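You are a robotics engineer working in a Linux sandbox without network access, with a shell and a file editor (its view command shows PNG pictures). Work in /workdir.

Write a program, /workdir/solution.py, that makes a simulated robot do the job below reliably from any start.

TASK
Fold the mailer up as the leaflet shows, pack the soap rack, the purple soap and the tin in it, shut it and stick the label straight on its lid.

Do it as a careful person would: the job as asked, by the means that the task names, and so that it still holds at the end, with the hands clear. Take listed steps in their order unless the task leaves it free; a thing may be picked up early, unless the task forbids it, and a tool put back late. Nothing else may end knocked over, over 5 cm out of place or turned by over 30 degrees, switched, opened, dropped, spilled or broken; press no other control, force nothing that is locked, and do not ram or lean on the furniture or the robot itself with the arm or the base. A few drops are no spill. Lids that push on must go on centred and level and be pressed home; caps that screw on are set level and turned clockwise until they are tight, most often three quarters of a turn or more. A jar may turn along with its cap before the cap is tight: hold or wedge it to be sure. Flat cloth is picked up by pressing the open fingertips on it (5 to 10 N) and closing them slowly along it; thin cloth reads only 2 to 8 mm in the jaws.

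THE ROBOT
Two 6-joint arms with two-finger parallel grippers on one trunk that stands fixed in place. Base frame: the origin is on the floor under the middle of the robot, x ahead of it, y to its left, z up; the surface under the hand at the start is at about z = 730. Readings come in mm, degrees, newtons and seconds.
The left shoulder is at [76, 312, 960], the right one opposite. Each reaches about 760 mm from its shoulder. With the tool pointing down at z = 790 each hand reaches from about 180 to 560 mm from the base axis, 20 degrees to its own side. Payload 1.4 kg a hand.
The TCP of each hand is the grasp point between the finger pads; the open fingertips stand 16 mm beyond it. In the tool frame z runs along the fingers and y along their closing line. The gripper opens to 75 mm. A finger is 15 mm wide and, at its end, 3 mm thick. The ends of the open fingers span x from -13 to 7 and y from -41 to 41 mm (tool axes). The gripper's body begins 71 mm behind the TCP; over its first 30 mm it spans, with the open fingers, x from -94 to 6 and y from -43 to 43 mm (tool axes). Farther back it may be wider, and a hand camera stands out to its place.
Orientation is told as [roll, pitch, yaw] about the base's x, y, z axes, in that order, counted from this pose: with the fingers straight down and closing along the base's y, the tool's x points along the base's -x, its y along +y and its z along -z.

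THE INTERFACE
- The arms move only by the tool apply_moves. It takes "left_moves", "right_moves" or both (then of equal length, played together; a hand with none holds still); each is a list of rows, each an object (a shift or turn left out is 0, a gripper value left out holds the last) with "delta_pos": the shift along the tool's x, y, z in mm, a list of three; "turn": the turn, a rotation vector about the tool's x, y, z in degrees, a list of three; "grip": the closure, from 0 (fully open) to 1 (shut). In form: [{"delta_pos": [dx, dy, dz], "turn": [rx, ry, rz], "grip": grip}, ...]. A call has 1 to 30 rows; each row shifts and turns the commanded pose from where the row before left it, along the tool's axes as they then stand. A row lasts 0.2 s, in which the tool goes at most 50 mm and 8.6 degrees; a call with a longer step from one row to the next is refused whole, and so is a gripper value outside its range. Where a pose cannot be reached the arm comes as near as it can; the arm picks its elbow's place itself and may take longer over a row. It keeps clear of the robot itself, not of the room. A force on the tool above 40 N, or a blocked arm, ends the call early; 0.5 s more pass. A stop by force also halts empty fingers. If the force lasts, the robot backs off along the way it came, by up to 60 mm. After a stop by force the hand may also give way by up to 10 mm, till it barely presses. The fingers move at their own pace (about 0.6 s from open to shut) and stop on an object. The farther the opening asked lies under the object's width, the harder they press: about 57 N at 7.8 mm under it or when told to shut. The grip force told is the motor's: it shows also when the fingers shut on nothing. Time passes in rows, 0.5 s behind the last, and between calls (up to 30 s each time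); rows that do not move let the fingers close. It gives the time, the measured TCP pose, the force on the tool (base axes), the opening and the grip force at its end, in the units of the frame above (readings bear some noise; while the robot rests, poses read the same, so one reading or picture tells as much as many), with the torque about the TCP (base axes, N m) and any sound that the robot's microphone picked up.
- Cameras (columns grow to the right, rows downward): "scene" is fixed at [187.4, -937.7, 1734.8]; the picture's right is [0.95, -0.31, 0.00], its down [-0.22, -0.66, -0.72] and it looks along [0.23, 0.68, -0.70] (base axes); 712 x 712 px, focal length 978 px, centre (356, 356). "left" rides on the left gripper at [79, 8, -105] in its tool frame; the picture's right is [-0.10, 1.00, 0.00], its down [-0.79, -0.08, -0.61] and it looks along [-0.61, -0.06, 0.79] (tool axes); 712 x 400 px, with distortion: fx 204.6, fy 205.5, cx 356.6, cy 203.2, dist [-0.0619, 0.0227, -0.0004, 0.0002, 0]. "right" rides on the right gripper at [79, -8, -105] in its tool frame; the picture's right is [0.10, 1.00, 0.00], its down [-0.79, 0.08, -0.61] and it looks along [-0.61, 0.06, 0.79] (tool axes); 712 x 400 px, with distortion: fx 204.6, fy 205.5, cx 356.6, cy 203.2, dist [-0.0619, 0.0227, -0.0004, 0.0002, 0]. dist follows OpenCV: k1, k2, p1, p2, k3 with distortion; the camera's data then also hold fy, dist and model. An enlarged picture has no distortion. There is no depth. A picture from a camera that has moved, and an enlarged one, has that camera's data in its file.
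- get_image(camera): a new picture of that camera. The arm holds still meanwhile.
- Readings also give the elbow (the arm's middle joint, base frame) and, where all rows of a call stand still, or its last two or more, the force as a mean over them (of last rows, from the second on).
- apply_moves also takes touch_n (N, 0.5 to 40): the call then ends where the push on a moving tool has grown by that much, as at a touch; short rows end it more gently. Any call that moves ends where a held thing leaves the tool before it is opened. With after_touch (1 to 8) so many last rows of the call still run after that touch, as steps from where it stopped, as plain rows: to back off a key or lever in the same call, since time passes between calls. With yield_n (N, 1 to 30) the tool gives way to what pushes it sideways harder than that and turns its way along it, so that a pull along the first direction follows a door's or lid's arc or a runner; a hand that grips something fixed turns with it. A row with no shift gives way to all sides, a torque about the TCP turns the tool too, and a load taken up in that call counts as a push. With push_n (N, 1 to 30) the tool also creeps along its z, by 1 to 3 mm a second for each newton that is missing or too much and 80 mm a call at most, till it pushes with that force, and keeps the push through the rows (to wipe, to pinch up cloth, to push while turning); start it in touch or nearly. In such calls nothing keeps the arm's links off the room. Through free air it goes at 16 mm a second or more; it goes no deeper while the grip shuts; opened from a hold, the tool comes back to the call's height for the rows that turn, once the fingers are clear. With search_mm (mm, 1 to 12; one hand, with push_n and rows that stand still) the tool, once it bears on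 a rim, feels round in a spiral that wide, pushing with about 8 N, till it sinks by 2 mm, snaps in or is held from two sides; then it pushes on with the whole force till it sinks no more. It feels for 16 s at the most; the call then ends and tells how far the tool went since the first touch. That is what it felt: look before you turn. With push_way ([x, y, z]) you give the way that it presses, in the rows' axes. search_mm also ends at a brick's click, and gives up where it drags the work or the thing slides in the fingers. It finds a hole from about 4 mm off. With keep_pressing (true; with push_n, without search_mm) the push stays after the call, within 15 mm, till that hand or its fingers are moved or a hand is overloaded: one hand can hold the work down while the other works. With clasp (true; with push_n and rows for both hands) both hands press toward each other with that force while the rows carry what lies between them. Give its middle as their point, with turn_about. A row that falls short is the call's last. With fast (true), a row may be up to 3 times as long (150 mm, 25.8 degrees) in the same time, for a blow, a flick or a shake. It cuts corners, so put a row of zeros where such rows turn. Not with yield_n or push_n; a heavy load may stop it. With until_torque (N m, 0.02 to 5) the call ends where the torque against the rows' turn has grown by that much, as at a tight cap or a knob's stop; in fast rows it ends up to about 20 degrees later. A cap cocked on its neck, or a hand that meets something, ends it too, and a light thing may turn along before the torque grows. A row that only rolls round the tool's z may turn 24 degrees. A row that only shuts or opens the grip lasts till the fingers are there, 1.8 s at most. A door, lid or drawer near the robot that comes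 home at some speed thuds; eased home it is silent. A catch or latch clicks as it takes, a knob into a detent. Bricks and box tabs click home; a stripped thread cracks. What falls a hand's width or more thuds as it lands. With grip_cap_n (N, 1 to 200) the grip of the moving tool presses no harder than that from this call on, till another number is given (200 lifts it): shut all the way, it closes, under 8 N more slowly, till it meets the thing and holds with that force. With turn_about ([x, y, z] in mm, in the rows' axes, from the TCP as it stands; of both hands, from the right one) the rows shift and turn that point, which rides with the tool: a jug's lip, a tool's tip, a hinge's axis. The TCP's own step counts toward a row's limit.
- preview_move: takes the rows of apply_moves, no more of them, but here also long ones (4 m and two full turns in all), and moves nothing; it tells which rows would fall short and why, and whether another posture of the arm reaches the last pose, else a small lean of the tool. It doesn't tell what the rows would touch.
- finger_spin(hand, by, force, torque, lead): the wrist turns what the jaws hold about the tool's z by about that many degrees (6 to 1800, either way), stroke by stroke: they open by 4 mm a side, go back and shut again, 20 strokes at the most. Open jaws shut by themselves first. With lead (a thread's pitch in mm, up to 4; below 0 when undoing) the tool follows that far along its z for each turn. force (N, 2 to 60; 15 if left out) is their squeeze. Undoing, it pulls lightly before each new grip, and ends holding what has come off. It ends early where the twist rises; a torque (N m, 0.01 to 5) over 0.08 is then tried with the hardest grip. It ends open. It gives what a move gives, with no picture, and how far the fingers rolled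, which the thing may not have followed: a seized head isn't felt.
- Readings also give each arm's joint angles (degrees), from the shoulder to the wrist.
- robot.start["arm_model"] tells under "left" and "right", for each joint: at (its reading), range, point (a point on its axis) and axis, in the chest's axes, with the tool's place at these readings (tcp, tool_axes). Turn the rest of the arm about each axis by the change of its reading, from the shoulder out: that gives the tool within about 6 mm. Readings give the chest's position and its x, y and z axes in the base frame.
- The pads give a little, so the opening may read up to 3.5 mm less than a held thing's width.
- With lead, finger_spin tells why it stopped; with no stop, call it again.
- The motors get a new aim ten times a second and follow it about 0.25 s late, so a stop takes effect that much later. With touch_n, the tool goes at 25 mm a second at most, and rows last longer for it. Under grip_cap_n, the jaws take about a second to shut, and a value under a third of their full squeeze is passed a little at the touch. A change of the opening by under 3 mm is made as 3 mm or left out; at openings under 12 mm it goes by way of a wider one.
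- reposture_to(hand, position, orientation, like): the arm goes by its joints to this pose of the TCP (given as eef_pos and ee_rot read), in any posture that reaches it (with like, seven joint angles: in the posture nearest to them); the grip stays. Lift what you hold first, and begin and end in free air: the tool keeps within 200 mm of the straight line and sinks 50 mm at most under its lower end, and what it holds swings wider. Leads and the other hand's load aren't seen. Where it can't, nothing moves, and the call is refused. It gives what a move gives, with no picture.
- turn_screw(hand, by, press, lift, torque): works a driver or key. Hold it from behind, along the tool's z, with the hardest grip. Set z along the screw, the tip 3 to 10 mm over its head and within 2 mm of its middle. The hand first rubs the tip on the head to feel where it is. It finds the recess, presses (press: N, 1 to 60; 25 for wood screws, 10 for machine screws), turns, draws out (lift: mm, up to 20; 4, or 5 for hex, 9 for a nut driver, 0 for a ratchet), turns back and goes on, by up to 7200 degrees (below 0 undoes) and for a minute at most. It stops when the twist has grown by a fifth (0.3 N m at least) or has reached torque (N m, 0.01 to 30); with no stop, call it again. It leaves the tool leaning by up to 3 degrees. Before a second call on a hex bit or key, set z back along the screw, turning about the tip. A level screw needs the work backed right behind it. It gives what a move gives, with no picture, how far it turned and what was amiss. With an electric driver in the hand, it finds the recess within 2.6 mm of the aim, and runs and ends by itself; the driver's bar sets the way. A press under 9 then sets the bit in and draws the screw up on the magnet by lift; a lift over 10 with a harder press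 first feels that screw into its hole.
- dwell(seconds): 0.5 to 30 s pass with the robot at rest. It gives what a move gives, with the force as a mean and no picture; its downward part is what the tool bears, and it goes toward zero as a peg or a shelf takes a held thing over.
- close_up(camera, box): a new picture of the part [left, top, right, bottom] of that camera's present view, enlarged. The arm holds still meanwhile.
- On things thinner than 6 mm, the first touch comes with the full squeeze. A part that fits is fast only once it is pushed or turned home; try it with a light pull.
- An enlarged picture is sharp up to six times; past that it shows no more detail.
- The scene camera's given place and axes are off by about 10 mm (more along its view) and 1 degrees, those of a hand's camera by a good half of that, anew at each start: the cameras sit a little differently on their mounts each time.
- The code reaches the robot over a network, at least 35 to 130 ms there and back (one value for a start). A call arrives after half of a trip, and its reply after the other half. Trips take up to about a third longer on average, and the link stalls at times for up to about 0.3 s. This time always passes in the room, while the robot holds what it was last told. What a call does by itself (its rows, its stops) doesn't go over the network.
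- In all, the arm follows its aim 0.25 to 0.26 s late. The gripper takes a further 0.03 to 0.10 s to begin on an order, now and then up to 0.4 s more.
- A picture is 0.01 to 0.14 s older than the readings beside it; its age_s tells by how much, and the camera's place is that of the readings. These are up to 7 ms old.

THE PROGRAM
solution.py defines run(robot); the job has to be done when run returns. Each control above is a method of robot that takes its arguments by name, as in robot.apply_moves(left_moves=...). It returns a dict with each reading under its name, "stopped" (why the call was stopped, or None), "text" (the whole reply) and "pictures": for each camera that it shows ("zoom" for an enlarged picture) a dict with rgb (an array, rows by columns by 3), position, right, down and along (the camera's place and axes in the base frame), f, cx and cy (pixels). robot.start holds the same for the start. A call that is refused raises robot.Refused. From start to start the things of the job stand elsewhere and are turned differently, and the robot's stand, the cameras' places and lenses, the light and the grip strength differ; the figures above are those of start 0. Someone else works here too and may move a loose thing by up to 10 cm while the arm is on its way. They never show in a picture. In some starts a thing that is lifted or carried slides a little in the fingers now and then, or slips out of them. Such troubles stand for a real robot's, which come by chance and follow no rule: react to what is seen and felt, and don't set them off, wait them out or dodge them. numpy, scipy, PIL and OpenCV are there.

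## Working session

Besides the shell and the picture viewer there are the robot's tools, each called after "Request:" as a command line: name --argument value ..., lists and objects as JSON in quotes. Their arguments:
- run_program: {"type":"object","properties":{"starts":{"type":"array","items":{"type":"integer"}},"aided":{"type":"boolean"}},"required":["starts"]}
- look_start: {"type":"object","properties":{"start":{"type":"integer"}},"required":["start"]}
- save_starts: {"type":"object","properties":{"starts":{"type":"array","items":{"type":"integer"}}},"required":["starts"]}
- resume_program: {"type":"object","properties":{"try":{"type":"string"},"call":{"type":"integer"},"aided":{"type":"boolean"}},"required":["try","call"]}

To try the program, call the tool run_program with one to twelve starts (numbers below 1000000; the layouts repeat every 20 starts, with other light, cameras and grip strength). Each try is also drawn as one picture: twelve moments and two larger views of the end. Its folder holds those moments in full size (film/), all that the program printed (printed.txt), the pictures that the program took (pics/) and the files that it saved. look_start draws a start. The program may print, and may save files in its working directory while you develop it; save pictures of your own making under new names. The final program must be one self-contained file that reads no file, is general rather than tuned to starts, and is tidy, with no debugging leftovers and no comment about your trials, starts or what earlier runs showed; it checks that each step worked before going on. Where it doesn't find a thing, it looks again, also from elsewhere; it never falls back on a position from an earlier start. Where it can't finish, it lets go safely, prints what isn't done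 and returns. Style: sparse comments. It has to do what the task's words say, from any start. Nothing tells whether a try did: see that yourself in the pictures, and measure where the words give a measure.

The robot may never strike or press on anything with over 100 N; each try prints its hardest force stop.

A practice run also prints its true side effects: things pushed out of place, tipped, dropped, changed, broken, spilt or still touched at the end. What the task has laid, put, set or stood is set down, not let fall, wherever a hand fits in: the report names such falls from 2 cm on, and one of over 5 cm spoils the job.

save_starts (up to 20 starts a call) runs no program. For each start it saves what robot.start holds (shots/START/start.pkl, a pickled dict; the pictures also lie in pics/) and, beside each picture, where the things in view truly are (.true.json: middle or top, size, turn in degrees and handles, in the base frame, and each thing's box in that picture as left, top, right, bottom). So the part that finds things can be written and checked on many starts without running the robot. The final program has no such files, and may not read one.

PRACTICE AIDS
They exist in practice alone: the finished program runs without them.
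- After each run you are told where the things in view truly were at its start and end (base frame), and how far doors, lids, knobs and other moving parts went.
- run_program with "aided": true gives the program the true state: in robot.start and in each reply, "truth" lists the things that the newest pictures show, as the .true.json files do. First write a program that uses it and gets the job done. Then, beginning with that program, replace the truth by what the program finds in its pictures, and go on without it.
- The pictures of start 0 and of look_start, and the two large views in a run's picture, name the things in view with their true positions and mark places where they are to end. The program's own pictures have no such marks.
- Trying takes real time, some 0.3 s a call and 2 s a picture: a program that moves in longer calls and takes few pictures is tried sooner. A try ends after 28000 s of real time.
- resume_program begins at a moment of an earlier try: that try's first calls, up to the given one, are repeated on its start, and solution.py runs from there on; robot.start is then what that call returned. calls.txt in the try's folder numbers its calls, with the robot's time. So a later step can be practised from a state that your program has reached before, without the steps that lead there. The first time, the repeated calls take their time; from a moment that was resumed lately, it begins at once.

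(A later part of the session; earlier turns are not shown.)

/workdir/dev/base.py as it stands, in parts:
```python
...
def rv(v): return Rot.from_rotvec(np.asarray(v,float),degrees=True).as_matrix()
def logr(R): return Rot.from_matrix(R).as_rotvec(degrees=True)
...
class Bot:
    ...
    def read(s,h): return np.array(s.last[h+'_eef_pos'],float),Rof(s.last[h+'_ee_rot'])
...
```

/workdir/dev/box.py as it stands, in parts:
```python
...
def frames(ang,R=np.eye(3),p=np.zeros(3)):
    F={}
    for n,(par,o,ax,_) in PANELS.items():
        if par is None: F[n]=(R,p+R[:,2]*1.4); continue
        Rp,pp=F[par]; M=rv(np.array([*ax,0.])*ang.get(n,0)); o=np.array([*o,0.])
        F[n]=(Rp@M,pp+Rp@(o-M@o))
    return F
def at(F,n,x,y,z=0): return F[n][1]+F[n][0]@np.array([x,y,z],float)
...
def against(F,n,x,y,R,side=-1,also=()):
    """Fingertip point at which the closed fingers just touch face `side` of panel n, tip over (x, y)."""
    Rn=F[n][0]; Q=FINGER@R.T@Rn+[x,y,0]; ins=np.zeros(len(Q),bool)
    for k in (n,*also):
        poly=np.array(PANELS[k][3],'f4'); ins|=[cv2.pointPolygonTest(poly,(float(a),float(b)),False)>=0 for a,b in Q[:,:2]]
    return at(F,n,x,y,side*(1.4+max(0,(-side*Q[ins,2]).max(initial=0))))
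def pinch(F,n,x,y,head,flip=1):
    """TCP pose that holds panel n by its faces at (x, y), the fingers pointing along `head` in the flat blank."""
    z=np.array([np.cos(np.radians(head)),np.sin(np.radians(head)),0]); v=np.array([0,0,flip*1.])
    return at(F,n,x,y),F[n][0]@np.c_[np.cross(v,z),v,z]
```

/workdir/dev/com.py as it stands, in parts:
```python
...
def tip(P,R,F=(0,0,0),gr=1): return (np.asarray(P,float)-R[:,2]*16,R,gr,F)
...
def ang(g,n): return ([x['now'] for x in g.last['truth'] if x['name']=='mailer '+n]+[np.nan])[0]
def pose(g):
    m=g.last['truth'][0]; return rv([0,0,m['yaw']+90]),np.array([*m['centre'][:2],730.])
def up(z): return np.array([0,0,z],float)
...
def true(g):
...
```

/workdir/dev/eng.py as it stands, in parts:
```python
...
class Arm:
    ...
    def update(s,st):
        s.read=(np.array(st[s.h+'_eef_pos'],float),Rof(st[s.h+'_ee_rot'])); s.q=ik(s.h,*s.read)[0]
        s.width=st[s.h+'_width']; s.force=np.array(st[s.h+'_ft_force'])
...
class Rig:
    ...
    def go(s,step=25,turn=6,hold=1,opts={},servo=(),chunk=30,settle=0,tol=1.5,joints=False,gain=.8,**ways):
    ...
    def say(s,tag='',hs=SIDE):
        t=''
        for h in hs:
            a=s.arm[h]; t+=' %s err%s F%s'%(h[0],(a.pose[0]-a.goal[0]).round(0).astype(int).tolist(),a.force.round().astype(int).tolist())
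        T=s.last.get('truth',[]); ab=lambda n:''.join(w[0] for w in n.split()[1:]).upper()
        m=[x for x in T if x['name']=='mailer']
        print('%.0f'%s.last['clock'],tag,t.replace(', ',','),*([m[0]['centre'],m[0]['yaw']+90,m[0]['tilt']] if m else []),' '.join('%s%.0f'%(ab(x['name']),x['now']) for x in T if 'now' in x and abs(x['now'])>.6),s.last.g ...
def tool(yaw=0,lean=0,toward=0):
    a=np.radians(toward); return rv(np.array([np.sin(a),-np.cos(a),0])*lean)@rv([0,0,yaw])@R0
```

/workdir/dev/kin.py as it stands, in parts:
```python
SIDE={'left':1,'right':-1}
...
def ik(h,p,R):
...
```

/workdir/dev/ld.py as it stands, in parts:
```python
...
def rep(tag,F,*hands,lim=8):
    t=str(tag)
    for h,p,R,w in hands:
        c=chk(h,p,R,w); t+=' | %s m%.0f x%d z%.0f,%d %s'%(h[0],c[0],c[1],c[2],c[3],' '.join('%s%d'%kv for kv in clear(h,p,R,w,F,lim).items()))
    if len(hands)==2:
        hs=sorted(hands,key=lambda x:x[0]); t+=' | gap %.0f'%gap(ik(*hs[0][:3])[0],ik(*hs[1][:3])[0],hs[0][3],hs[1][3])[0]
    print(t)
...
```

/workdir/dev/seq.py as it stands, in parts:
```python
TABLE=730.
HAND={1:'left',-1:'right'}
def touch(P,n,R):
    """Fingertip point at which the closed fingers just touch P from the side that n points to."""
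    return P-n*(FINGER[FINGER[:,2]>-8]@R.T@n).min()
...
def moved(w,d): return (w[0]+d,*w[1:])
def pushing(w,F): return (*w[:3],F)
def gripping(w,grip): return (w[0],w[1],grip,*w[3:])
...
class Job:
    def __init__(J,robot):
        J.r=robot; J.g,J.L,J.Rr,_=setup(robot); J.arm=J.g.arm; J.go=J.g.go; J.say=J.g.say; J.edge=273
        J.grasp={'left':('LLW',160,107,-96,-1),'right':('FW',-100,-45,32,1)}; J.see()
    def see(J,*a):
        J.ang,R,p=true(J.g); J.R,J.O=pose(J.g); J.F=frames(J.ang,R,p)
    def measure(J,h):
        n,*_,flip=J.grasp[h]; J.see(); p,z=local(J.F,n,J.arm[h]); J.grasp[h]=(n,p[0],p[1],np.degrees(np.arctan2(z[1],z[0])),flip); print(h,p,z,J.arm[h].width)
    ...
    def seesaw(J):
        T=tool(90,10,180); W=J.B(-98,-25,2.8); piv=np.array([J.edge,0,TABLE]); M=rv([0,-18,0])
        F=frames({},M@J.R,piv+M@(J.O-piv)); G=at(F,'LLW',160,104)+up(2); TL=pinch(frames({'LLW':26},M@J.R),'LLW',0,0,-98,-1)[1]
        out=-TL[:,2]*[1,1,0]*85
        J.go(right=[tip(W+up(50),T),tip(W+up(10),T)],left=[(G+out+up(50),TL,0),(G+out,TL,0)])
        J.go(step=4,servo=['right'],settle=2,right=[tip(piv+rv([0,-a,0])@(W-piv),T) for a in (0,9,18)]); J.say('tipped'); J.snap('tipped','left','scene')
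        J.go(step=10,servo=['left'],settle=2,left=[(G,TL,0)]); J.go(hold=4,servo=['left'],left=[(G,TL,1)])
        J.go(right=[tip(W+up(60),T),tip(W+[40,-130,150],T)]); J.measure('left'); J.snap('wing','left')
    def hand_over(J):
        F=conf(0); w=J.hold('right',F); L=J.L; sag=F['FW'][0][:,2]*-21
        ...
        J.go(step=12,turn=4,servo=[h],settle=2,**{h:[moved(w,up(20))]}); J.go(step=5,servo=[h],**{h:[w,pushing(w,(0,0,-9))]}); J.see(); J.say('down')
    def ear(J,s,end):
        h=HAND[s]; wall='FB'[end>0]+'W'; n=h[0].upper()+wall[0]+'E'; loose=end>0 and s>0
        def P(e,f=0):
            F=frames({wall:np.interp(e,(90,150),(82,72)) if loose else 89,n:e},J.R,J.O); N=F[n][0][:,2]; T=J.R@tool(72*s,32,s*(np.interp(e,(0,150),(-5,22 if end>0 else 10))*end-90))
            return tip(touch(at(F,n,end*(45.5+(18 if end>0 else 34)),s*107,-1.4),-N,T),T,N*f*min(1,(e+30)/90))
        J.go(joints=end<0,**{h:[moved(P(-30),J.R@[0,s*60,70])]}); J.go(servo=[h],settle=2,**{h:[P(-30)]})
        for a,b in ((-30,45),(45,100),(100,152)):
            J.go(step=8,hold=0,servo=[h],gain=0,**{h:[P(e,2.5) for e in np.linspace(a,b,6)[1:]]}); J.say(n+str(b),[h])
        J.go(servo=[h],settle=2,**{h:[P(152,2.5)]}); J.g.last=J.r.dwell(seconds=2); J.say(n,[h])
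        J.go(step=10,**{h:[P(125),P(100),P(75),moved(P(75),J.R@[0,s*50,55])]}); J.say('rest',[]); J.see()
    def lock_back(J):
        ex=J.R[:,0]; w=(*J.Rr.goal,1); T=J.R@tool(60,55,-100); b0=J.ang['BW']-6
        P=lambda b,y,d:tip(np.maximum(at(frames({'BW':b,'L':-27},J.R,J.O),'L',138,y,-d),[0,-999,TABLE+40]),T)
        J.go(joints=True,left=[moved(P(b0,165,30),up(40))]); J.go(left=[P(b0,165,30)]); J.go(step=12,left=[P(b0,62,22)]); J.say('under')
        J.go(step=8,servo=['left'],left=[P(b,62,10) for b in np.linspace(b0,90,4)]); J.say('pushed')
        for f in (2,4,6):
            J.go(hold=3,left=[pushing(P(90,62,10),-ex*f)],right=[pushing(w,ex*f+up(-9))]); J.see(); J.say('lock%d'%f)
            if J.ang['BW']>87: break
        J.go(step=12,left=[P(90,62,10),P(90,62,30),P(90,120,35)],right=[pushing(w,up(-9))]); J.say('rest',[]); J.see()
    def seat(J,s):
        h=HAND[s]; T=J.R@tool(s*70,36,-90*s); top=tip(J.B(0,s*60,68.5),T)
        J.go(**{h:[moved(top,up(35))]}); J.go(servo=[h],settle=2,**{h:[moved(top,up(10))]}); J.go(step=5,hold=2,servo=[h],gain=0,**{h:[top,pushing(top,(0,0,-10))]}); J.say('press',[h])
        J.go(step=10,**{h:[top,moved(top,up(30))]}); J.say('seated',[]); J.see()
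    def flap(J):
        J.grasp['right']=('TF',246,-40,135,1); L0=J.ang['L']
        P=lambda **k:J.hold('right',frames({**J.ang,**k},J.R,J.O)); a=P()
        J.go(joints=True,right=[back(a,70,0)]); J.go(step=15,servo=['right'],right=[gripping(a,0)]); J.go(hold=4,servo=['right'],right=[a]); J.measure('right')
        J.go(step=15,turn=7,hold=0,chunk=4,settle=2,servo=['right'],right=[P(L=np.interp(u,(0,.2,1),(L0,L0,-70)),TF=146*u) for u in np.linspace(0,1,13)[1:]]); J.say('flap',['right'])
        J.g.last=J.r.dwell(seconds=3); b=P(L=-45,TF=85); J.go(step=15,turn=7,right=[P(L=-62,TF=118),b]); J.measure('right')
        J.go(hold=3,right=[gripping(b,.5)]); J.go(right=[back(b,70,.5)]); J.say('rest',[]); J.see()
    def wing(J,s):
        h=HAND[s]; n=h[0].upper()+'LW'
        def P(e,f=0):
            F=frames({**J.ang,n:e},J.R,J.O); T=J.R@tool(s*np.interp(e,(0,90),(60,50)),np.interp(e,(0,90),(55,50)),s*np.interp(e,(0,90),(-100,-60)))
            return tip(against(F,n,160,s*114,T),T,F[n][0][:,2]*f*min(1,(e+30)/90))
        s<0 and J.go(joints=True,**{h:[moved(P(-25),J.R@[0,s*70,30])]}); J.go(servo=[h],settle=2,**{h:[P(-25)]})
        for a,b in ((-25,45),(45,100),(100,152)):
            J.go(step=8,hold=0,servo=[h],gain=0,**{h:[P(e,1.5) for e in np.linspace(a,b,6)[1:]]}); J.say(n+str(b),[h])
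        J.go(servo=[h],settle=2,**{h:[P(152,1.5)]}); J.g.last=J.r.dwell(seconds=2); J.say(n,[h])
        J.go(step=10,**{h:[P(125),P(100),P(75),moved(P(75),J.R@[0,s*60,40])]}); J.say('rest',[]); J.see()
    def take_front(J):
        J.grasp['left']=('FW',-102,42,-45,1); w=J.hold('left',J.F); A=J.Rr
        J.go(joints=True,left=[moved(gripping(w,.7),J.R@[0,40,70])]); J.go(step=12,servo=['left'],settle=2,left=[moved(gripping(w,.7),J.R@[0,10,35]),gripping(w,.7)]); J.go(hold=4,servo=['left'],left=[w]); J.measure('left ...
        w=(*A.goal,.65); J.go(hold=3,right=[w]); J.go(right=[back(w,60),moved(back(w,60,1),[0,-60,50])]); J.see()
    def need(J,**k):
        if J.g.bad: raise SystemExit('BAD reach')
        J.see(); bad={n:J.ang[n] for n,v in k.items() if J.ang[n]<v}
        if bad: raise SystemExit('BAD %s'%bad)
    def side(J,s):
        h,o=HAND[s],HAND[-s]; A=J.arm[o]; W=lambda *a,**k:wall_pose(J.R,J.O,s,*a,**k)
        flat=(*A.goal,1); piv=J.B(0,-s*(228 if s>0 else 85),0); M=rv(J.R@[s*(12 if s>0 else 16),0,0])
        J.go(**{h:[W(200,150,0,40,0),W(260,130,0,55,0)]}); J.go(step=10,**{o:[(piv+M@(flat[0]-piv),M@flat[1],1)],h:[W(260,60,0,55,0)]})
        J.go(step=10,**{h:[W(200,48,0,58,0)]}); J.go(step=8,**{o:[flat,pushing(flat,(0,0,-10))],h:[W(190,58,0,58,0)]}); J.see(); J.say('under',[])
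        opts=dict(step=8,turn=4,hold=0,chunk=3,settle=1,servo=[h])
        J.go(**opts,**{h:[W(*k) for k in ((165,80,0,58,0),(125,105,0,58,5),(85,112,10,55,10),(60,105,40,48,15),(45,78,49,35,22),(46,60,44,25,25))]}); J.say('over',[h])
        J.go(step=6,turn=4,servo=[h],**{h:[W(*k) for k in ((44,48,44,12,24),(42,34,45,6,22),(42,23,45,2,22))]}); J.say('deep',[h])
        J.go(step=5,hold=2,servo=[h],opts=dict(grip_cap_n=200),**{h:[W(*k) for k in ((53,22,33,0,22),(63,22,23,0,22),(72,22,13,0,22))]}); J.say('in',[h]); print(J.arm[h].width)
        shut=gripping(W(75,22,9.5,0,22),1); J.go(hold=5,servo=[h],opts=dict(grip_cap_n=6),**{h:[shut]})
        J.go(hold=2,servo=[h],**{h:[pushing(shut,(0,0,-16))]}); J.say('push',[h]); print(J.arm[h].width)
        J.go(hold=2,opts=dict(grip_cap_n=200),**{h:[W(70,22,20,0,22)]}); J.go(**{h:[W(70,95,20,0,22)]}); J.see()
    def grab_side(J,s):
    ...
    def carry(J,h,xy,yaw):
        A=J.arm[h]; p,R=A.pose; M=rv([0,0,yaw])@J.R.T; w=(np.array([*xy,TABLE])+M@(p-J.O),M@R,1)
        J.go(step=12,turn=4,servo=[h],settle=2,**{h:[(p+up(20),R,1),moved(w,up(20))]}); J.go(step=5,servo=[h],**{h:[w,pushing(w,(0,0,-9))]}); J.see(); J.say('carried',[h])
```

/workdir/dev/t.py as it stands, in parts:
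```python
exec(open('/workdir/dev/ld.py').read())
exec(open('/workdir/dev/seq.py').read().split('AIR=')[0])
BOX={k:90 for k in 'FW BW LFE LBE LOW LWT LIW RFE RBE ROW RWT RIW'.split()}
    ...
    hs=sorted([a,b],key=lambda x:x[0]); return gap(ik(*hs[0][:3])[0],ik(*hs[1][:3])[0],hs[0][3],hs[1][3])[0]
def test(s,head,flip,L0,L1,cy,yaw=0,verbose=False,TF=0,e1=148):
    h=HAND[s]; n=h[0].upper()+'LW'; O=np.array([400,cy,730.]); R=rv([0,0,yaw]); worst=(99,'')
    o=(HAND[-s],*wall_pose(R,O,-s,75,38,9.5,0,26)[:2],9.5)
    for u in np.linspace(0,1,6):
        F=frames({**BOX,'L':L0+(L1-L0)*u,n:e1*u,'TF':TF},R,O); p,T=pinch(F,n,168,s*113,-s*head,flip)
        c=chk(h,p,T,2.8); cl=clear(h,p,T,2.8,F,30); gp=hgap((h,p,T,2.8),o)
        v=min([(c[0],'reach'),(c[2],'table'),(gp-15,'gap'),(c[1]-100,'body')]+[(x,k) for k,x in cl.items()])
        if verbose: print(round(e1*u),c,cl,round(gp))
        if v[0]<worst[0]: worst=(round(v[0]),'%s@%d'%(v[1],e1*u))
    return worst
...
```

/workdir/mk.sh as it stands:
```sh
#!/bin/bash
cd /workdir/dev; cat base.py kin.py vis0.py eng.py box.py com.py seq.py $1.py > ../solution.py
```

```bash
cd /workdir
grep -n " 25[01]\.\| 249\." runs/041_start1/calls.txt; python3 - <<'E'
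s=open('/workdir/dev/seq.py').read()
a=s.index("    def ear(J,s,end):"); b=s.index("    def lock_back")
s=s[:a]+'''    def track(J):
        h=J.holder; p,R=J.arm[h].pose; q,T=pinch(frames({'FW':89.5}),*J.grasp[h]); M=R@T.T
        J.R=rv([0,0,np.degrees(np.arctan2(M[1,0]-M[0,1],M[0,0]+M[1,1]))]); J.O=np.array([*(p-J.R@q)[:2],TABLE])
    def W(J,w): return (J.O+J.R@w[0],J.R@w[1],w[2],*[J.R@F for F in w[3:]])
    def sweep(J,h,P,e0,e1,f):
        """Push a flap round its crease, always along its normal and just hard enough to keep it moving."""
        es=np.arange(e0,e1+.1,2); ways,normals=zip(*map(P,es)); tips=np.array([w[0]+w[1][:,2]*16 for w in ways]); A=J.arm[h]; i=0; log=''
        for _ in range(30):
            j=min(i+9,len(es)-1); J.go(hold=0,step=20,turn=8,servo=[h],gain=0,**{h:[J.W(pushing(ways[j],normals[(i+j)//2]*f))]}); J.track()
            p=(A.pose[0]+A.pose[1][:,2]*16-J.O)@J.R; k=int(np.argmin(np.linalg.norm(tips-p,axis=1)))
            J.ang=true(J.g)[0]; log+=' %d/%d/%.1f'%(es[k],J.ang[J.n],f)
            if es[k]>e1-5: break
            f=np.clip(f+np.clip(j-k-2,-8,8)*.15,0,9); i=k
        print(J.n,log); J.g.last=J.r.dwell(seconds=2); J.say(J.n,[h]); print('   track',(J.O-pose(J.g)[1]).round(),logr(J.R@pose(J.g)[0].T).round(1))
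    def ear(J,s,end):
        h=HAND[s]; wall='FB'[end>0]+'W'; J.n=n=h[0].upper()+wall[0]+'E'; loose=end>0 and s>0; J.track()
        def P(e):
            F=frames({wall:np.interp(e,(90,150),(82,72)) if loose else 89,n:e}); N=F[n][0][:,2]; T=tool(72*s,32,s*(np.interp(e,(0,150),(-5,22 if end>0 else 10))*end-90))
            return tip(touch(at(F,n,end*(45.5+(18 if end>0 else 34)),s*108,-1.4),-N,T),T),N
        W=lambda e:J.W(P(e)[0])
        J.go(joints=end<0,**{h:[moved(W(-30),J.R@[0,s*60,70])]}); J.go(servo=[h],settle=2,**{h:[W(-30)]})
        J.sweep(h,P,-10,152,1)
        J.go(step=10,**{h:[W(125),W(100),W(75),moved(W(75),J.R@[0,s*50,55])]}); J.say('rest',[]); J.see()
'''+s[b:]
a=s.index("    def wing(J,s):"); b=s.index("    def take_front")
s=s[:a]+'''    def wing(J,s):
        h=HAND[s]; J.n=n=h[0].upper()+'LW'; lid=J.ang['L']; J.track()
        def P(e):
            F=frames({'BW':90,'L':lid,n:e}); T=tool(s*np.interp(e,(0,90),(60,50)),np.interp(e,(0,90),(55,50)),s*np.interp(e,(0,90),(-100,-60)))
            return tip(against(F,n,160,s*114,T),T),F[n][0][:,2]
        W=lambda e:J.W(P(e)[0])
        s<0 and J.go(joints=True,**{h:[moved(W(-25),J.R@[0,s*70,30])]}); J.go(servo=[h],settle=2,**{h:[W(-25)]})
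        J.sweep(h,P,-10,160,1)
        J.go(step=10,**{h:[W(125),W(100),W(75),moved(W(75),J.R@[0,s*60,40])]}); J.say('rest',[]); J.see()
'''+s[b:]
s=s.replace("J.edge=273","J.edge=273; J.holder='right'").replace("J.measure('left')\n        w=(*A.goal,.65)","J.measure('left'); J.holder='left'\n        w=(*A.goal,.65)")
open('/workdir/dev/seq.py','w').write(s)
E
cat > dev/e36.py <<'E'
def run(robot):
    J=Job(robot); J.L.grip=1; J.go(left=[(*J.L.goal,1,(0,0,-9))]); J.grasp['left']=('FW',-102,42,-45,1); J.holder='left'; J.measure('left'); J.ang.update(L=-27,TF=0,RLW=0)
    try:
        J.ear(-1,-1); J.ear(-1,1); J.need(RFE=70,RBE=70); J.side(-1); J.need(RIW=85); J.seat(-1); J.carry('left',(400,40),-15); J.flap(); J.wing(-1)
    except SystemExit as e: print(e)
E
sed -i 's/^ANG={}/ANG={"L":-27}/' dev/com.py; ./mk.sh e36
```

```text
154:154 250.6 s apply_moves
```

Request:
resume_program --try "041_start1" --call 154 --aided true

```text
start 1: the program crashed; ended at 326 s after 59 calls; force stops 1, the hardest at 40 N; side effects: sp box front is still touched; picture: runs/042_start1/film.png
truly, at the start (base frame, mm): mailer middle [452.0, -55.0, 731.0], turned -89.0 degrees; soap rack middle [564.0, 272.0, 750.0], turned -83.0 degrees; mailer inside top [456.0, -55.0, 733.0], turned -89.0 degrees; purple soap middle [397.0, 243.0, 750.0], turned -76.0 degrees; tin middle [480.0, 258.0, 750.0], turned -90.0 degrees; label middle [453.0, -390.0, 806.0], turned -90.0 degrees; mailer right front ear middle [375.0, -157.0, 731.0], turned to -0.0 degrees (shut 90.0, open 0.0); mailer front wall middle [372.0, -57.0, 731.0], turned to -0.0 degrees (shut 90.0, open 0.0); mailer right outer wall middle [454.0, -173.0, 731.0], turned to -0.0 degrees (shut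 90.0, open 0.0); mailer right wall top middle [455.0, -211.0, 731.0], turned to -0.0 degrees (shut 90.0, open 0.0); mailer left front ear middle [371.0, 43.0, 731.0], turned to -0.0 degrees (shut 90.0, open 0.0); mailer right inner wall middle [456.0, -248.0, 731.0], turned to -0.0 degrees (shut 90.0, open 0.0); mailer right back ear middle [532.0, -154.0, 731.0], turned to 0.0 degrees (shut 90.0, open 0.0); mailer back wall middle [532.0, -54.0, 731.0], turned to -0.0 degrees (shut 90.0, open 0.0); mailer left outer wall middle [449.0, 63.0, 731.0], turned to -0.0 degrees (shut 90.0, open 0.0); mailer left wall top middle [449.0, 100.0, 731.0], turned to 0.0 degrees (shut 90.0, open 0.0)
truly, at the end (base frame, mm): mailer middle [393.0, 34.0, 732.0], turned -91.0 degrees; soap rack middle [564.0, 272.0, 750.0], turned -83.0 degrees; mailer inside top [397.0, 34.0, 733.0], turned -91.0 degrees; purple soap middle [397.0, 243.0, 750.0], turned -76.0 degrees; tin middle [480.0, 258.0, 750.0], turned -90.0 degrees; label middle [453.0, -390.0, 806.0], turned -90.0 degrees; mailer right wall top middle [392.0, -46.0, 802.0], turned to 81.9 degrees (shut 90.0, open 0.0); mailer left front ear middle [367.0, 114.0, 765.0], turned to 89.4 degrees (shut 90.0, open 0.0); mailer front wall middle [347.0, 34.0, 766.0], turned to 89.3 degrees (shut 90.0, open 0.0); mailer left inner wall middle [393.0, 110.0, 767.0], turned to 91.0 degrees (shut 90.0, open 0.0); mailer left wall top middle [394.0, 114.0, 801.0], turned to 88.4 degrees (shut 90.0, open 0.0); mailer left outer wall middle [394.0, 117.0, 766.0], turned to 89.6 degrees (shut 90.0, open 0.0); mailer right inner wall middle [392.0, -43.0, 768.0], turned to 97.4 degrees (shut 90.0, open 0.0); mailer right lid wing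 middle [458.0, -64.0, 839.0], turned to -0.0 degrees (shut 90.0, open 0.0); mailer right outer wall middle [392.0, -50.0, 767.0], turned to 89.6 degrees (shut 90.0, open 0.0); mailer right front ear middle [366.0, -46.0, 765.0], turned to 89.4 degrees (shut 90.0, open 0.0)
truly, parts that move: mailer right front ear turns from 90 (shut) to 0 (open) degrees: -0 at the start, -1.1 to 156.5 on the way, 89.4 at the end; mailer front wall turns from 90 (shut) to 0 (open) degrees: -0 at the start, -0 to 91.1 on the way, 89.3 at the end; mailer right outer wall turns from 90 (shut) to 0 (open) degrees: -0 at the start, -0 to 90.3 on the way, 89.6 at the end; mailer right wall top turns from 90 (shut) to 0 (open) degrees: -0 at the start, -0 to 81.9 on the way, 81.9 at the end; mailer left front ear turns from 90 (shut) to 0 (open) degrees: -0 at the start, -0 to 89.4 on the way, 89.4 at the end; mailer right inner wall turns from 90 (shut) to 0 (open) degrees: -0 at the start, -0 to 97.4 on the way, 97.4 at the end; mailer right back ear turns from 90 (shut) to 0 (open) degrees: 0 at the start, -1.2 to 144.8 on the way, 89.4 at the end; mailer back wall turns from 90 (shut) to 0 (open) degrees: -0 at the start, -0 to 91.1 on the way, 89.2 at the end
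left [-98.4  44.9  -2.7] [ 0.72 -0.7   0.01] 2.6
RFE  14/7/1.0 24/16/0.2 32/19/0.6 34/22/1.0 36/23/1.9 44/25/2.8 56/38/3.2 70/55/3.4 88/80/3.4 112/106/3.1 132/133/2.4 150/154/1.9
271 RFE  r err[-1,-1,0] F[-4,-3,3] [396.0, 42.0, 732.0] 2.0 0 RFE156 LFE89 FW90 LIW91 LWT88 LOW90 RBE-1 LBE89 BW89 
   track [-3. -1.  0.] [ 0.   0.  -1.1]
274 rest  [396.0, 42.0, 732.0] 2.0 0 LFE89 FW90 LIW91 LWT88 LOW90 LBE89 RFE87 BW89 
RBE  6/11/1.0 14/14/0.8 18/16/1.3 26/24/2.0 44/41/2.5 70/64/2.2 90/82/1.3 104/96/0.9 114/107/0.9 126/119/1.2 140/134/1.3 150/143/1.3
290 RBE  r err[0,-2,0] F[-5,-3,3] [394.0, 41.0, 732.0] 0.0 0 RBE145 LFE89 FW90 RFE87 LIW91 LWT88 LOW90 BW90 LBE89 
   track [-3. -1.  0.] [0.  0.  0.4]
294 rest  [394.0, 41.0, 732.0] 1.0 0 LFE89 FW90 LIW91 LWT88 LOW90 LBE89 RBE80 RFE87 
304 under  [394.0, 33.0, 734.0] 0.0 2 LFE89 FW90 LIW91 LWT88 LOW90 LBE89 ROW22 BW90 LLW78 RBE80 
315 over  r err[3,1,-2] F[4,2,0] [394.0, 35.0, 732.0] 0.0 0 ROW90 RBE90 RFE90 LFE89 FW89 LIW91 LWT88 LOW90 LBE89 
317 deep  r err[0,1,-2] F[-4,-5,4] [394.0, 35.0, 732.0] 0.0 0 ROW90 RFE90 RBE90 LFE89 FW89 LIW91 LWT88 LOW90 LBE89 BW89 
SOUND 319 heard: click
STOP stopped in row 5 (right hand): the held thing left the tool;
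320 in  r err[-1,-2,-3] F[2,4,-2] [394.0, 35.0, 732.0] 0.0 0 ROW90 RFE89 RBE89 LFE89 FW89 LIW91 LWT88 LOW90 LBE89 BW89 
13.3
324 push  r err[-5,-1,-6] F[1,3,15] [394.0, 35.0, 731.0] 0.0 0 ROW90 RFE89 RBE89 LFE89 FW89 LIW91 LWT88 LOW90 LBE89 BW89 
8.7
STOP stopped in row 2 (right hand): the force on the tool passed 
Traceback (most recent call last):
  File "solution.py", line 423, in run
    J.ear(-1,-1); J.ear(-1,1); J.need(RFE=70,RBE=70); J.side(-1); J.need(RIW=85); J.seat(-1); J.carry('left',(400,40),-15); J.flap(); J.wing(-1)
                                                                  ~~~~~~^^^^^^^^
  File "solution.py", line 399, in need
    J.see(); bad={n:J.ang[n] for n,v in k.items() if J.ang[n]<v}
                                                     ~~~~~^^^
KeyError: 'RIW'
```

```bash
cd /workdir
tail -4 runs/042_start1/calls.txt; python3 - <<'E'
s=open('/workdir/dev/seq.py').read()
s=s.replace("        J.go(hold=2,opts=dict(grip_cap_n=200),**{h:[W(70,22,20,0,22)]})","        J.go(**{h:[shut]}); J.go(hold=2,opts=dict(grip_cap_n=200),**{h:[W(70,22,20,0,22)]})")
s=s.replace("if J.ang[n]<v}","if J.ang.get(n,v)<v}")
s+='''    def release(J,h):
        w=(*J.arm[h].goal,1); J.go(**{h:[w]}); w=gripping(w,.7); J.go(hold=3,**{h:[w]}); J.go(step=15,**{h:[moved(w,up(45)),moved(w,[-20,SIDE[h]*60,90])]}); J.see()
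    def pack(J,item,level):
        c=np.array(item['centre']); yaw=(item['yaw']+180)%180-180 if item['name']!='tin' else -80; wide=item['size'][1]; M=rv([0,0,yaw]); T=tool(0,27,0)
        a=tip([c[0],c[1],745]+M@[5,0,0],M@T,gr=1-(wide+20)/75)
        J.go(joints=True,left=[moved(a,up(90))]); J.go(servo=['left'],settle=2,left=[moved(a,up(22))]); J.go(step=8,servo=['left'],left=[a]); a=gripping(a,1)
        J.go(hold=6,servo=['left'],gain=0,opts=dict(grip_cap_n=15),left=[a]); print(item['name'],J.L.width)
        P=lambda x,y,z:J.W(tip([x+5,y,z+3],T))
        J.go(step=15,left=[moved(a,up(60))]); J.go(joints=True,left=[P(-30,150,110)]); J.go(left=[P(-30,0,100),P(0,0,90)]); J.see(); J.go(servo=['left'],settle=2,left=[P(0,0,78)])
        J.go(step=8,chunk=4,servo=['left'],settle=2,left=[P(0,0,55),P(3,0,level+6)]); J.go(step=3,hold=2,servo=['left'],gain=0,left=[P(3,0,level-1)]); J.say('in',['left'])
        g=1-(wide+7)/75; J.go(hold=3,servo=['left'],gain=0,opts=dict(grip_cap_n=200),left=[gripping(P(3,0,level),g)]); J.go(step=12,left=[gripping(w,g) for w in (P(2,0,level+20),P(-15,0,90),P(-35,0,110))]); J.see()
        print([((np.array(x['centre'])-J.O)@J.R).round().tolist()+[x['yaw'],x['tilt']] for x in J.g.last['truth'] if x['name']==item['name']])
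    def pin(J):
        T=tool(-90,38,90); w=J.W(tip([0,-79,72],T,gr=.25))
        J.go(joints=True,right=[moved(w,J.R@[0,-70,20])]); J.go(servo=['right'],settle=2,right=[moved(w,up(9))]); J.go(step=4,servo=['right'],gain=0,right=[w,pushing(w,up(-11))]); J.say('pin',['right'])
    def lid_pose(J,lid,flap,lean,w,f=0,r=42):
        F=frames({'BW':90,'L':lid,'TF':flap}); T=rv([0,-lean,0])@tool(88)
        return J.W(tip(at(F,'TF',202.5+r,0,-3.5)-T[:,1]*w/2,T,F['TF'][0][:,2]*f,gr=1-w/75))
    def close(J):
        L0,F0=J.ang['L'],J.ang['TF']; P=J.lid_pose
        J.go(joints=True,left=[moved(P(L0,F0-25,0,70),up(40))]); J.go(servo=['left'],settle=2,left=[P(L0,F0-20,0,70)])
        for k in ((L0,F0+8,0,70,1),(L0+20,95,0,70,1.5),(0,98,0,70,2),(20,106,5,70,2.5),(32,118,12,62,3.5),(40,122,18,55,4),(48,122,22,50,4),(58,120,25,46,4)):
            J.go(step=8,hold=0,servo=['left'],gain=.5,settle=int(k[0]>30),left=[P(*k)]); J.see(); print(k[:2],J.ang['L'],J.ang['TF'],(J.L.pose[0]-J.L.goal[0]).round(),J.O[:2],J.g.last['truth'][0]['tilt'])
        def K(lid,lean,w,f=0):
            F=frames({'BW':90,'L':lid}); T=rv([0,-lean,0])@tool(88)
            return J.W(tip(at(F,'L',114.5+45,0,-2.5)+T[:,1]*w/2,T,F['L'][0][:,2]*f,gr=1-w/75))
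        for k in ((59,20,52,3),(60,10,64,4),(61,0,75,5),(72,0,75,6),(82,0,75,7),(91,0,75,9),(91,0,75,15)):
            J.go(step=8,hold=1,left=[K(*k)]); J.see(); print(k,J.ang['L'],J.ang['TF'],(J.L.pose[0]-J.L.goal[0]).round(),J.O[:2])
        J.go(step=8,left=[K(91,0,75),moved(K(91,0,75),up(40))]); J.say('shut')
'''
open('/workdir/dev/seq.py','w').write(s)
E
cat > dev/t2.py <<'E'
exec(open('/workdir/dev/t.py').read().split('def test')[0])
import json
T=tool(0,27,0); m=[]
for k in range(20):
    for it in json.load(open('/workdir/shots/%d/pics/000_scene.true.json'%k))['things']+json.load(open('/workdir/shots/%d/pics/000_left.true.json'%k))['things']:
        if it['name'] in('soap rack','purple soap','tin'):
            c=it['centre']; yaw=(it['yaw']+180)%180-180 if it['name']!='tin' else -80; M=rv([0,0,yaw]); a=tip([c[0],c[1],745]+M@[5,0,0],M@T)
            m.append((min(ik('left',a[0]+up(z),a[1])[1] for z in (0,60,90)),k,it['name'],c,yaw))
m.sort(key=lambda x:x[0]); print(*m[:4],sep='\n'); print(min(x[4] for x in m),max(x[4] for x in m))
O=np.array([400,40,730.]); R=rv([0,0,-15]); Wd=lambda w:(O+R@w[0],R@w[1])
A={**BOX,'L':-42,'TF':82,'LLW':82,'RLW':82}; F=frames(A,R,O)
for x,y,z in ((-30,150,110),(-30,0,100),(0,0,90),(3,0,2),(2,0,22),(-15,0,90)): rep((x,y,z),F,('left',*Wd(tip([x+5,y,z+3],T)),57),lim=14)
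pin=('right',*Wd(tip([0,-79,72],tool(-90,38,90))),56)
for lid,flap,lean,w in ((-42,60,0,70),(-42,90,0,70),(-22,95,0,70),(0,98,0,70),(20,106,5,70),(32,118,12,62),(40,122,18,55),(48,122,22,50),(58,120,25,46)):
    Fl=frames({'BW':90,'L':lid,'TF':flap}); T=rv([0,-lean,0])@tool(88)
    rep((lid,flap),frames({**A,'L':lid,'TF':flap,'LLW':90,'RLW':90},R,O),('left',*Wd(tip(at(Fl,'TF',244.5,0,-3.5)-T[:,1]*w/2,T)),w),pin,lim=10)
print(T[:,1])
E
python3 dev/t2.py
```

```text
210 322.2 s apply_moves
211 323.9 s apply_moves
212 324.8 s apply_moves
213 326.3 s apply_moves
(np.float64(7.403618343884943), 13, 'soap rack', [554.0, 249.0, 750.0], -98.0)
(np.float64(7.403618343884943), 13, 'soap rack', [554.0, 249.0, 750.0], -98.0)
(np.float64(9.408636065566611), 0, 'soap rack', [543.0, 239.0, 750.0], -101.0)
(np.float64(9.408636065566611), 0, 'soap rack', [543.0, 239.0, 750.0], -101.0)
-105.0 -75.0
(-30, 150, 110) | l m53 x266 z110,181 
(-30, 0, 100) | l m63 x228 z100,171 
(0, 0, 90) | l m66 x257 z90,161 TF12
(3, 0, 2) | l m65 x259 z2,73 base-1 FW9 BW11 L11
(2, 0, 22) | l m65 x258 z22,93 
(-15, 0, 90) | l m66 x242 z90,161 
(-42, 60) | l m-42 x432 z177,247 TF0 | r m-17 x273 z70,106 RFE2 RBE2 ROW-1 RWT-1 RIW3 RLW8 | gap 81
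(-42, 90) | l m-21 x431 z167,245 TF1 | r m-17 x273 z70,106 RFE2 RBE2 ROW-1 RWT-1 RIW3 RLW8 | gap 79
(-22, 95) | l m1 x414 z168,254 TF2 | r m-17 x273 z70,106 RFE2 RBE2 ROW-1 RWT-1 RIW3 RLW4 | gap 71
(0, 98) | l m14 x379 z156,242 TF3 | r m-17 x273 z70,106 RFE2 RBE2 ROW-1 RWT-1 RIW3 RLW0 | gap 40
(20, 106) | l m13 x350 z132,220 TF2 | r m-17 x273 z70,106 L9 RFE2 RBE2 ROW-1 RWT-1 RIW3 RLW0 | gap 7
(32, 118) | l m12 x327 z110,201 TF2 | r m-17 x273 z70,106 L7 RFE2 RBE2 ROW-1 RWT-1 RIW3 RLW0 | gap 1
(40, 122) | l m11 x298 z99,188 TF2 | r m-17 x273 z70,106 L5 RFE2 RBE2 ROW-1 RWT-1 RIW3 RLW0 | gap 17
(48, 122) | l m11 x276 z88,176 L6 TF2 | r m-17 x273 z70,106 L4 TF9 RFE2 RBE2 ROW-1 RWT-1 RIW3 RLW0 | gap 33
(58, 120) | l m10 x260 z75,161 FW9 L-41 TF2 | r m-17 x273 z70,106 L2 TF6 RFE2 RBE2 ROW-1 RWT-1 RIW3 RLW0 | gap 49
[-0.9  0.  -0.4]
```

```bash
cd /workdir && python3 - <<'E'
s=open('/workdir/dev/seq.py').read()
a=s.index("    def pin(J):")
s=s[:a]+'''    def close(J):
        L0,F0=J.ang['L'],J.ang['TF']; P=lambda *a,**k:J.W(lid_pose(*a,**k))
        J.go(joints=True,left=[moved(P(L0,F0-30,0),[-20,30,15])]); J.go(servo=['left'],settle=2,left=[P(L0,F0-20,0)])
        for k in ((L0,92,0,1),(-20,100,0,2),(0,104,0,2.5),(18,106,.4,2.5),(30,110,1,2),(40,118,1,2),(48,123,1,2),(58,123,1,2)):
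            J.go(step=8,hold=0,servo=['left'],gain=.5,settle=int(k[0]>25),left=[P(*k)]); J.see(); print(k[:2],J.ang['L'],J.ang['TF'],(J.L.pose[0]-J.L.goal[0]).round(),J.L.width,J.O[:2],J.g.last['truth'][0]['tilt'])
        for k in ((59,20,52,3),(60,10,64,4),(61,0,75,5),(72,0,75,6),(82,0,75,7),(91,0,75,9),(91,0,75,15)):
            J.go(step=8,hold=1,left=[J.W(keeper(*k))]); J.see(); print(k,J.ang['L'],J.ang['TF'],(J.L.pose[0]-J.L.goal[0]).round(),J.O[:2])
        w=J.W(keeper(91,0,75)); J.go(step=8,left=[w,moved(w,up(40))]); J.say('shut')
def lid_pose(lid,flap,v,f=0,r=42):
    """Front fingertip on the tuck flap; as v goes to 1 the rear one comes down on the lid."""
    F=frames({'BW':90,'L':lid,'TF':flap}); C=at(F,'TF',202.5+r,0,-1.4); d=at(F,'L',202.5-r,0,-1.4)-C
    w=72+v*(np.linalg.norm(d)-72); T=rv([0,-v*np.degrees(np.arctan2(d[2],d[0])),0])@tool(82,28,-90)
    return tip(C+T[:,1]*w/2*np.sign(T[0,1]),T,up(-f),gr=1-w/75)
def keeper(lid,lean,w,f=0):
    F=frames({'BW':90,'L':lid}); T=rv([0,-lean,0])@tool(82,28,-90)
    return tip(at(F,'L',114.5+46,0,-1.4)-T[:,1]*w/2*np.sign(T[0,1]),T,up(-f),gr=1-w/75)
'''
open('/workdir/dev/seq.py','w').write(s)
E
cat > dev/t2.py <<'E'
exec(open('/workdir/dev/t.py').read().split('def test')[0])
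exec('def lid_pose'+open('/workdir/dev/seq.py').read().split('def lid_pose')[1])
for cx,yaw in ((375,-15),):
  O=np.array([cx,40,730.]); R=rv([0,0,yaw]); Wd=lambda w:(O+R@w[0],R@w[1],75*(1-w[2]))
  A={**BOX,'LLW':90,'RLW':90}
  for lid,flap,v in ((-42,52,0),(-42,62,0),(-42,92,0),(-20,100,0),(0,104,0),(18,106,.4),(30,110,1),(48,123,1),(58,123,1)):
    rep((lid,flap),frames({**A,'L':lid,'TF':flap},R,O),('left',*Wd(lid_pose(lid,flap,v))),lim=10)
  for k in ((59,20,52),(60,10,64),(61,0,75),(91,0,75)): rep(k,frames({**A,'L':k[0],'TF':110 if k[0]<80 else 90},R,O),('left',*Wd(keeper(*k))),lim=10)
  o=('left',*pinch(frames(BOX,R,O),'FW',-102,42,-45,1),2.8)
  for u in (0,.5,1):
        F=frames({**BOX,'L':-27-43*u,'TF':146*u,'LLW':90},R,O); rep('flap',F,('right',*pinch(F,'TF',246,-40,135,1),2.8),o,lim=10)
E
python3 dev/t2.py
```

```text
(-42, 52) | l m-4 x455 z176,231 TF-5
(-42, 62) | l m5 x449 z174,230 TF-2
(-42, 92) | l m16 x431 z162,218 TF-2
(-20, 100) | l m26 x394 z160,216 TF-2
(0, 104) | l m28 x365 z148,204 TF-2
(18, 106) | l m28 x351 z126,180 TF-1
(30, 110) | l m28 x340 z113,166 L1 TF-27
(48, 123) | l m27 x278 z86,146 L1 TF-31 LLW5
(58, 123) | l m27 x251 z73,131 L1 TF-31 LLW5
(59, 20, 52) | l m28 x270 z72,134 FW4 L-43 TF-25
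(60, 10, 64) | l m28 x289 z78,139 L-1
(61, 0, 75) | l m28 x297 z88,143 L-1
(91, 0, 75) | l m28 x291 z64,121 L-1
flap | r m30 x431 z171,191  | l m38 x297 z42,68 LWT7 LIW7 | gap 116
flap | r m59 x286 z152,179  | l m38 x297 z42,68 LWT7 LIW7 | gap 88
flap | r m3 x191 z78,106 ROW9 RWT8 | l m38 x297 z42,68 LWT7 LIW7 | gap 25
```

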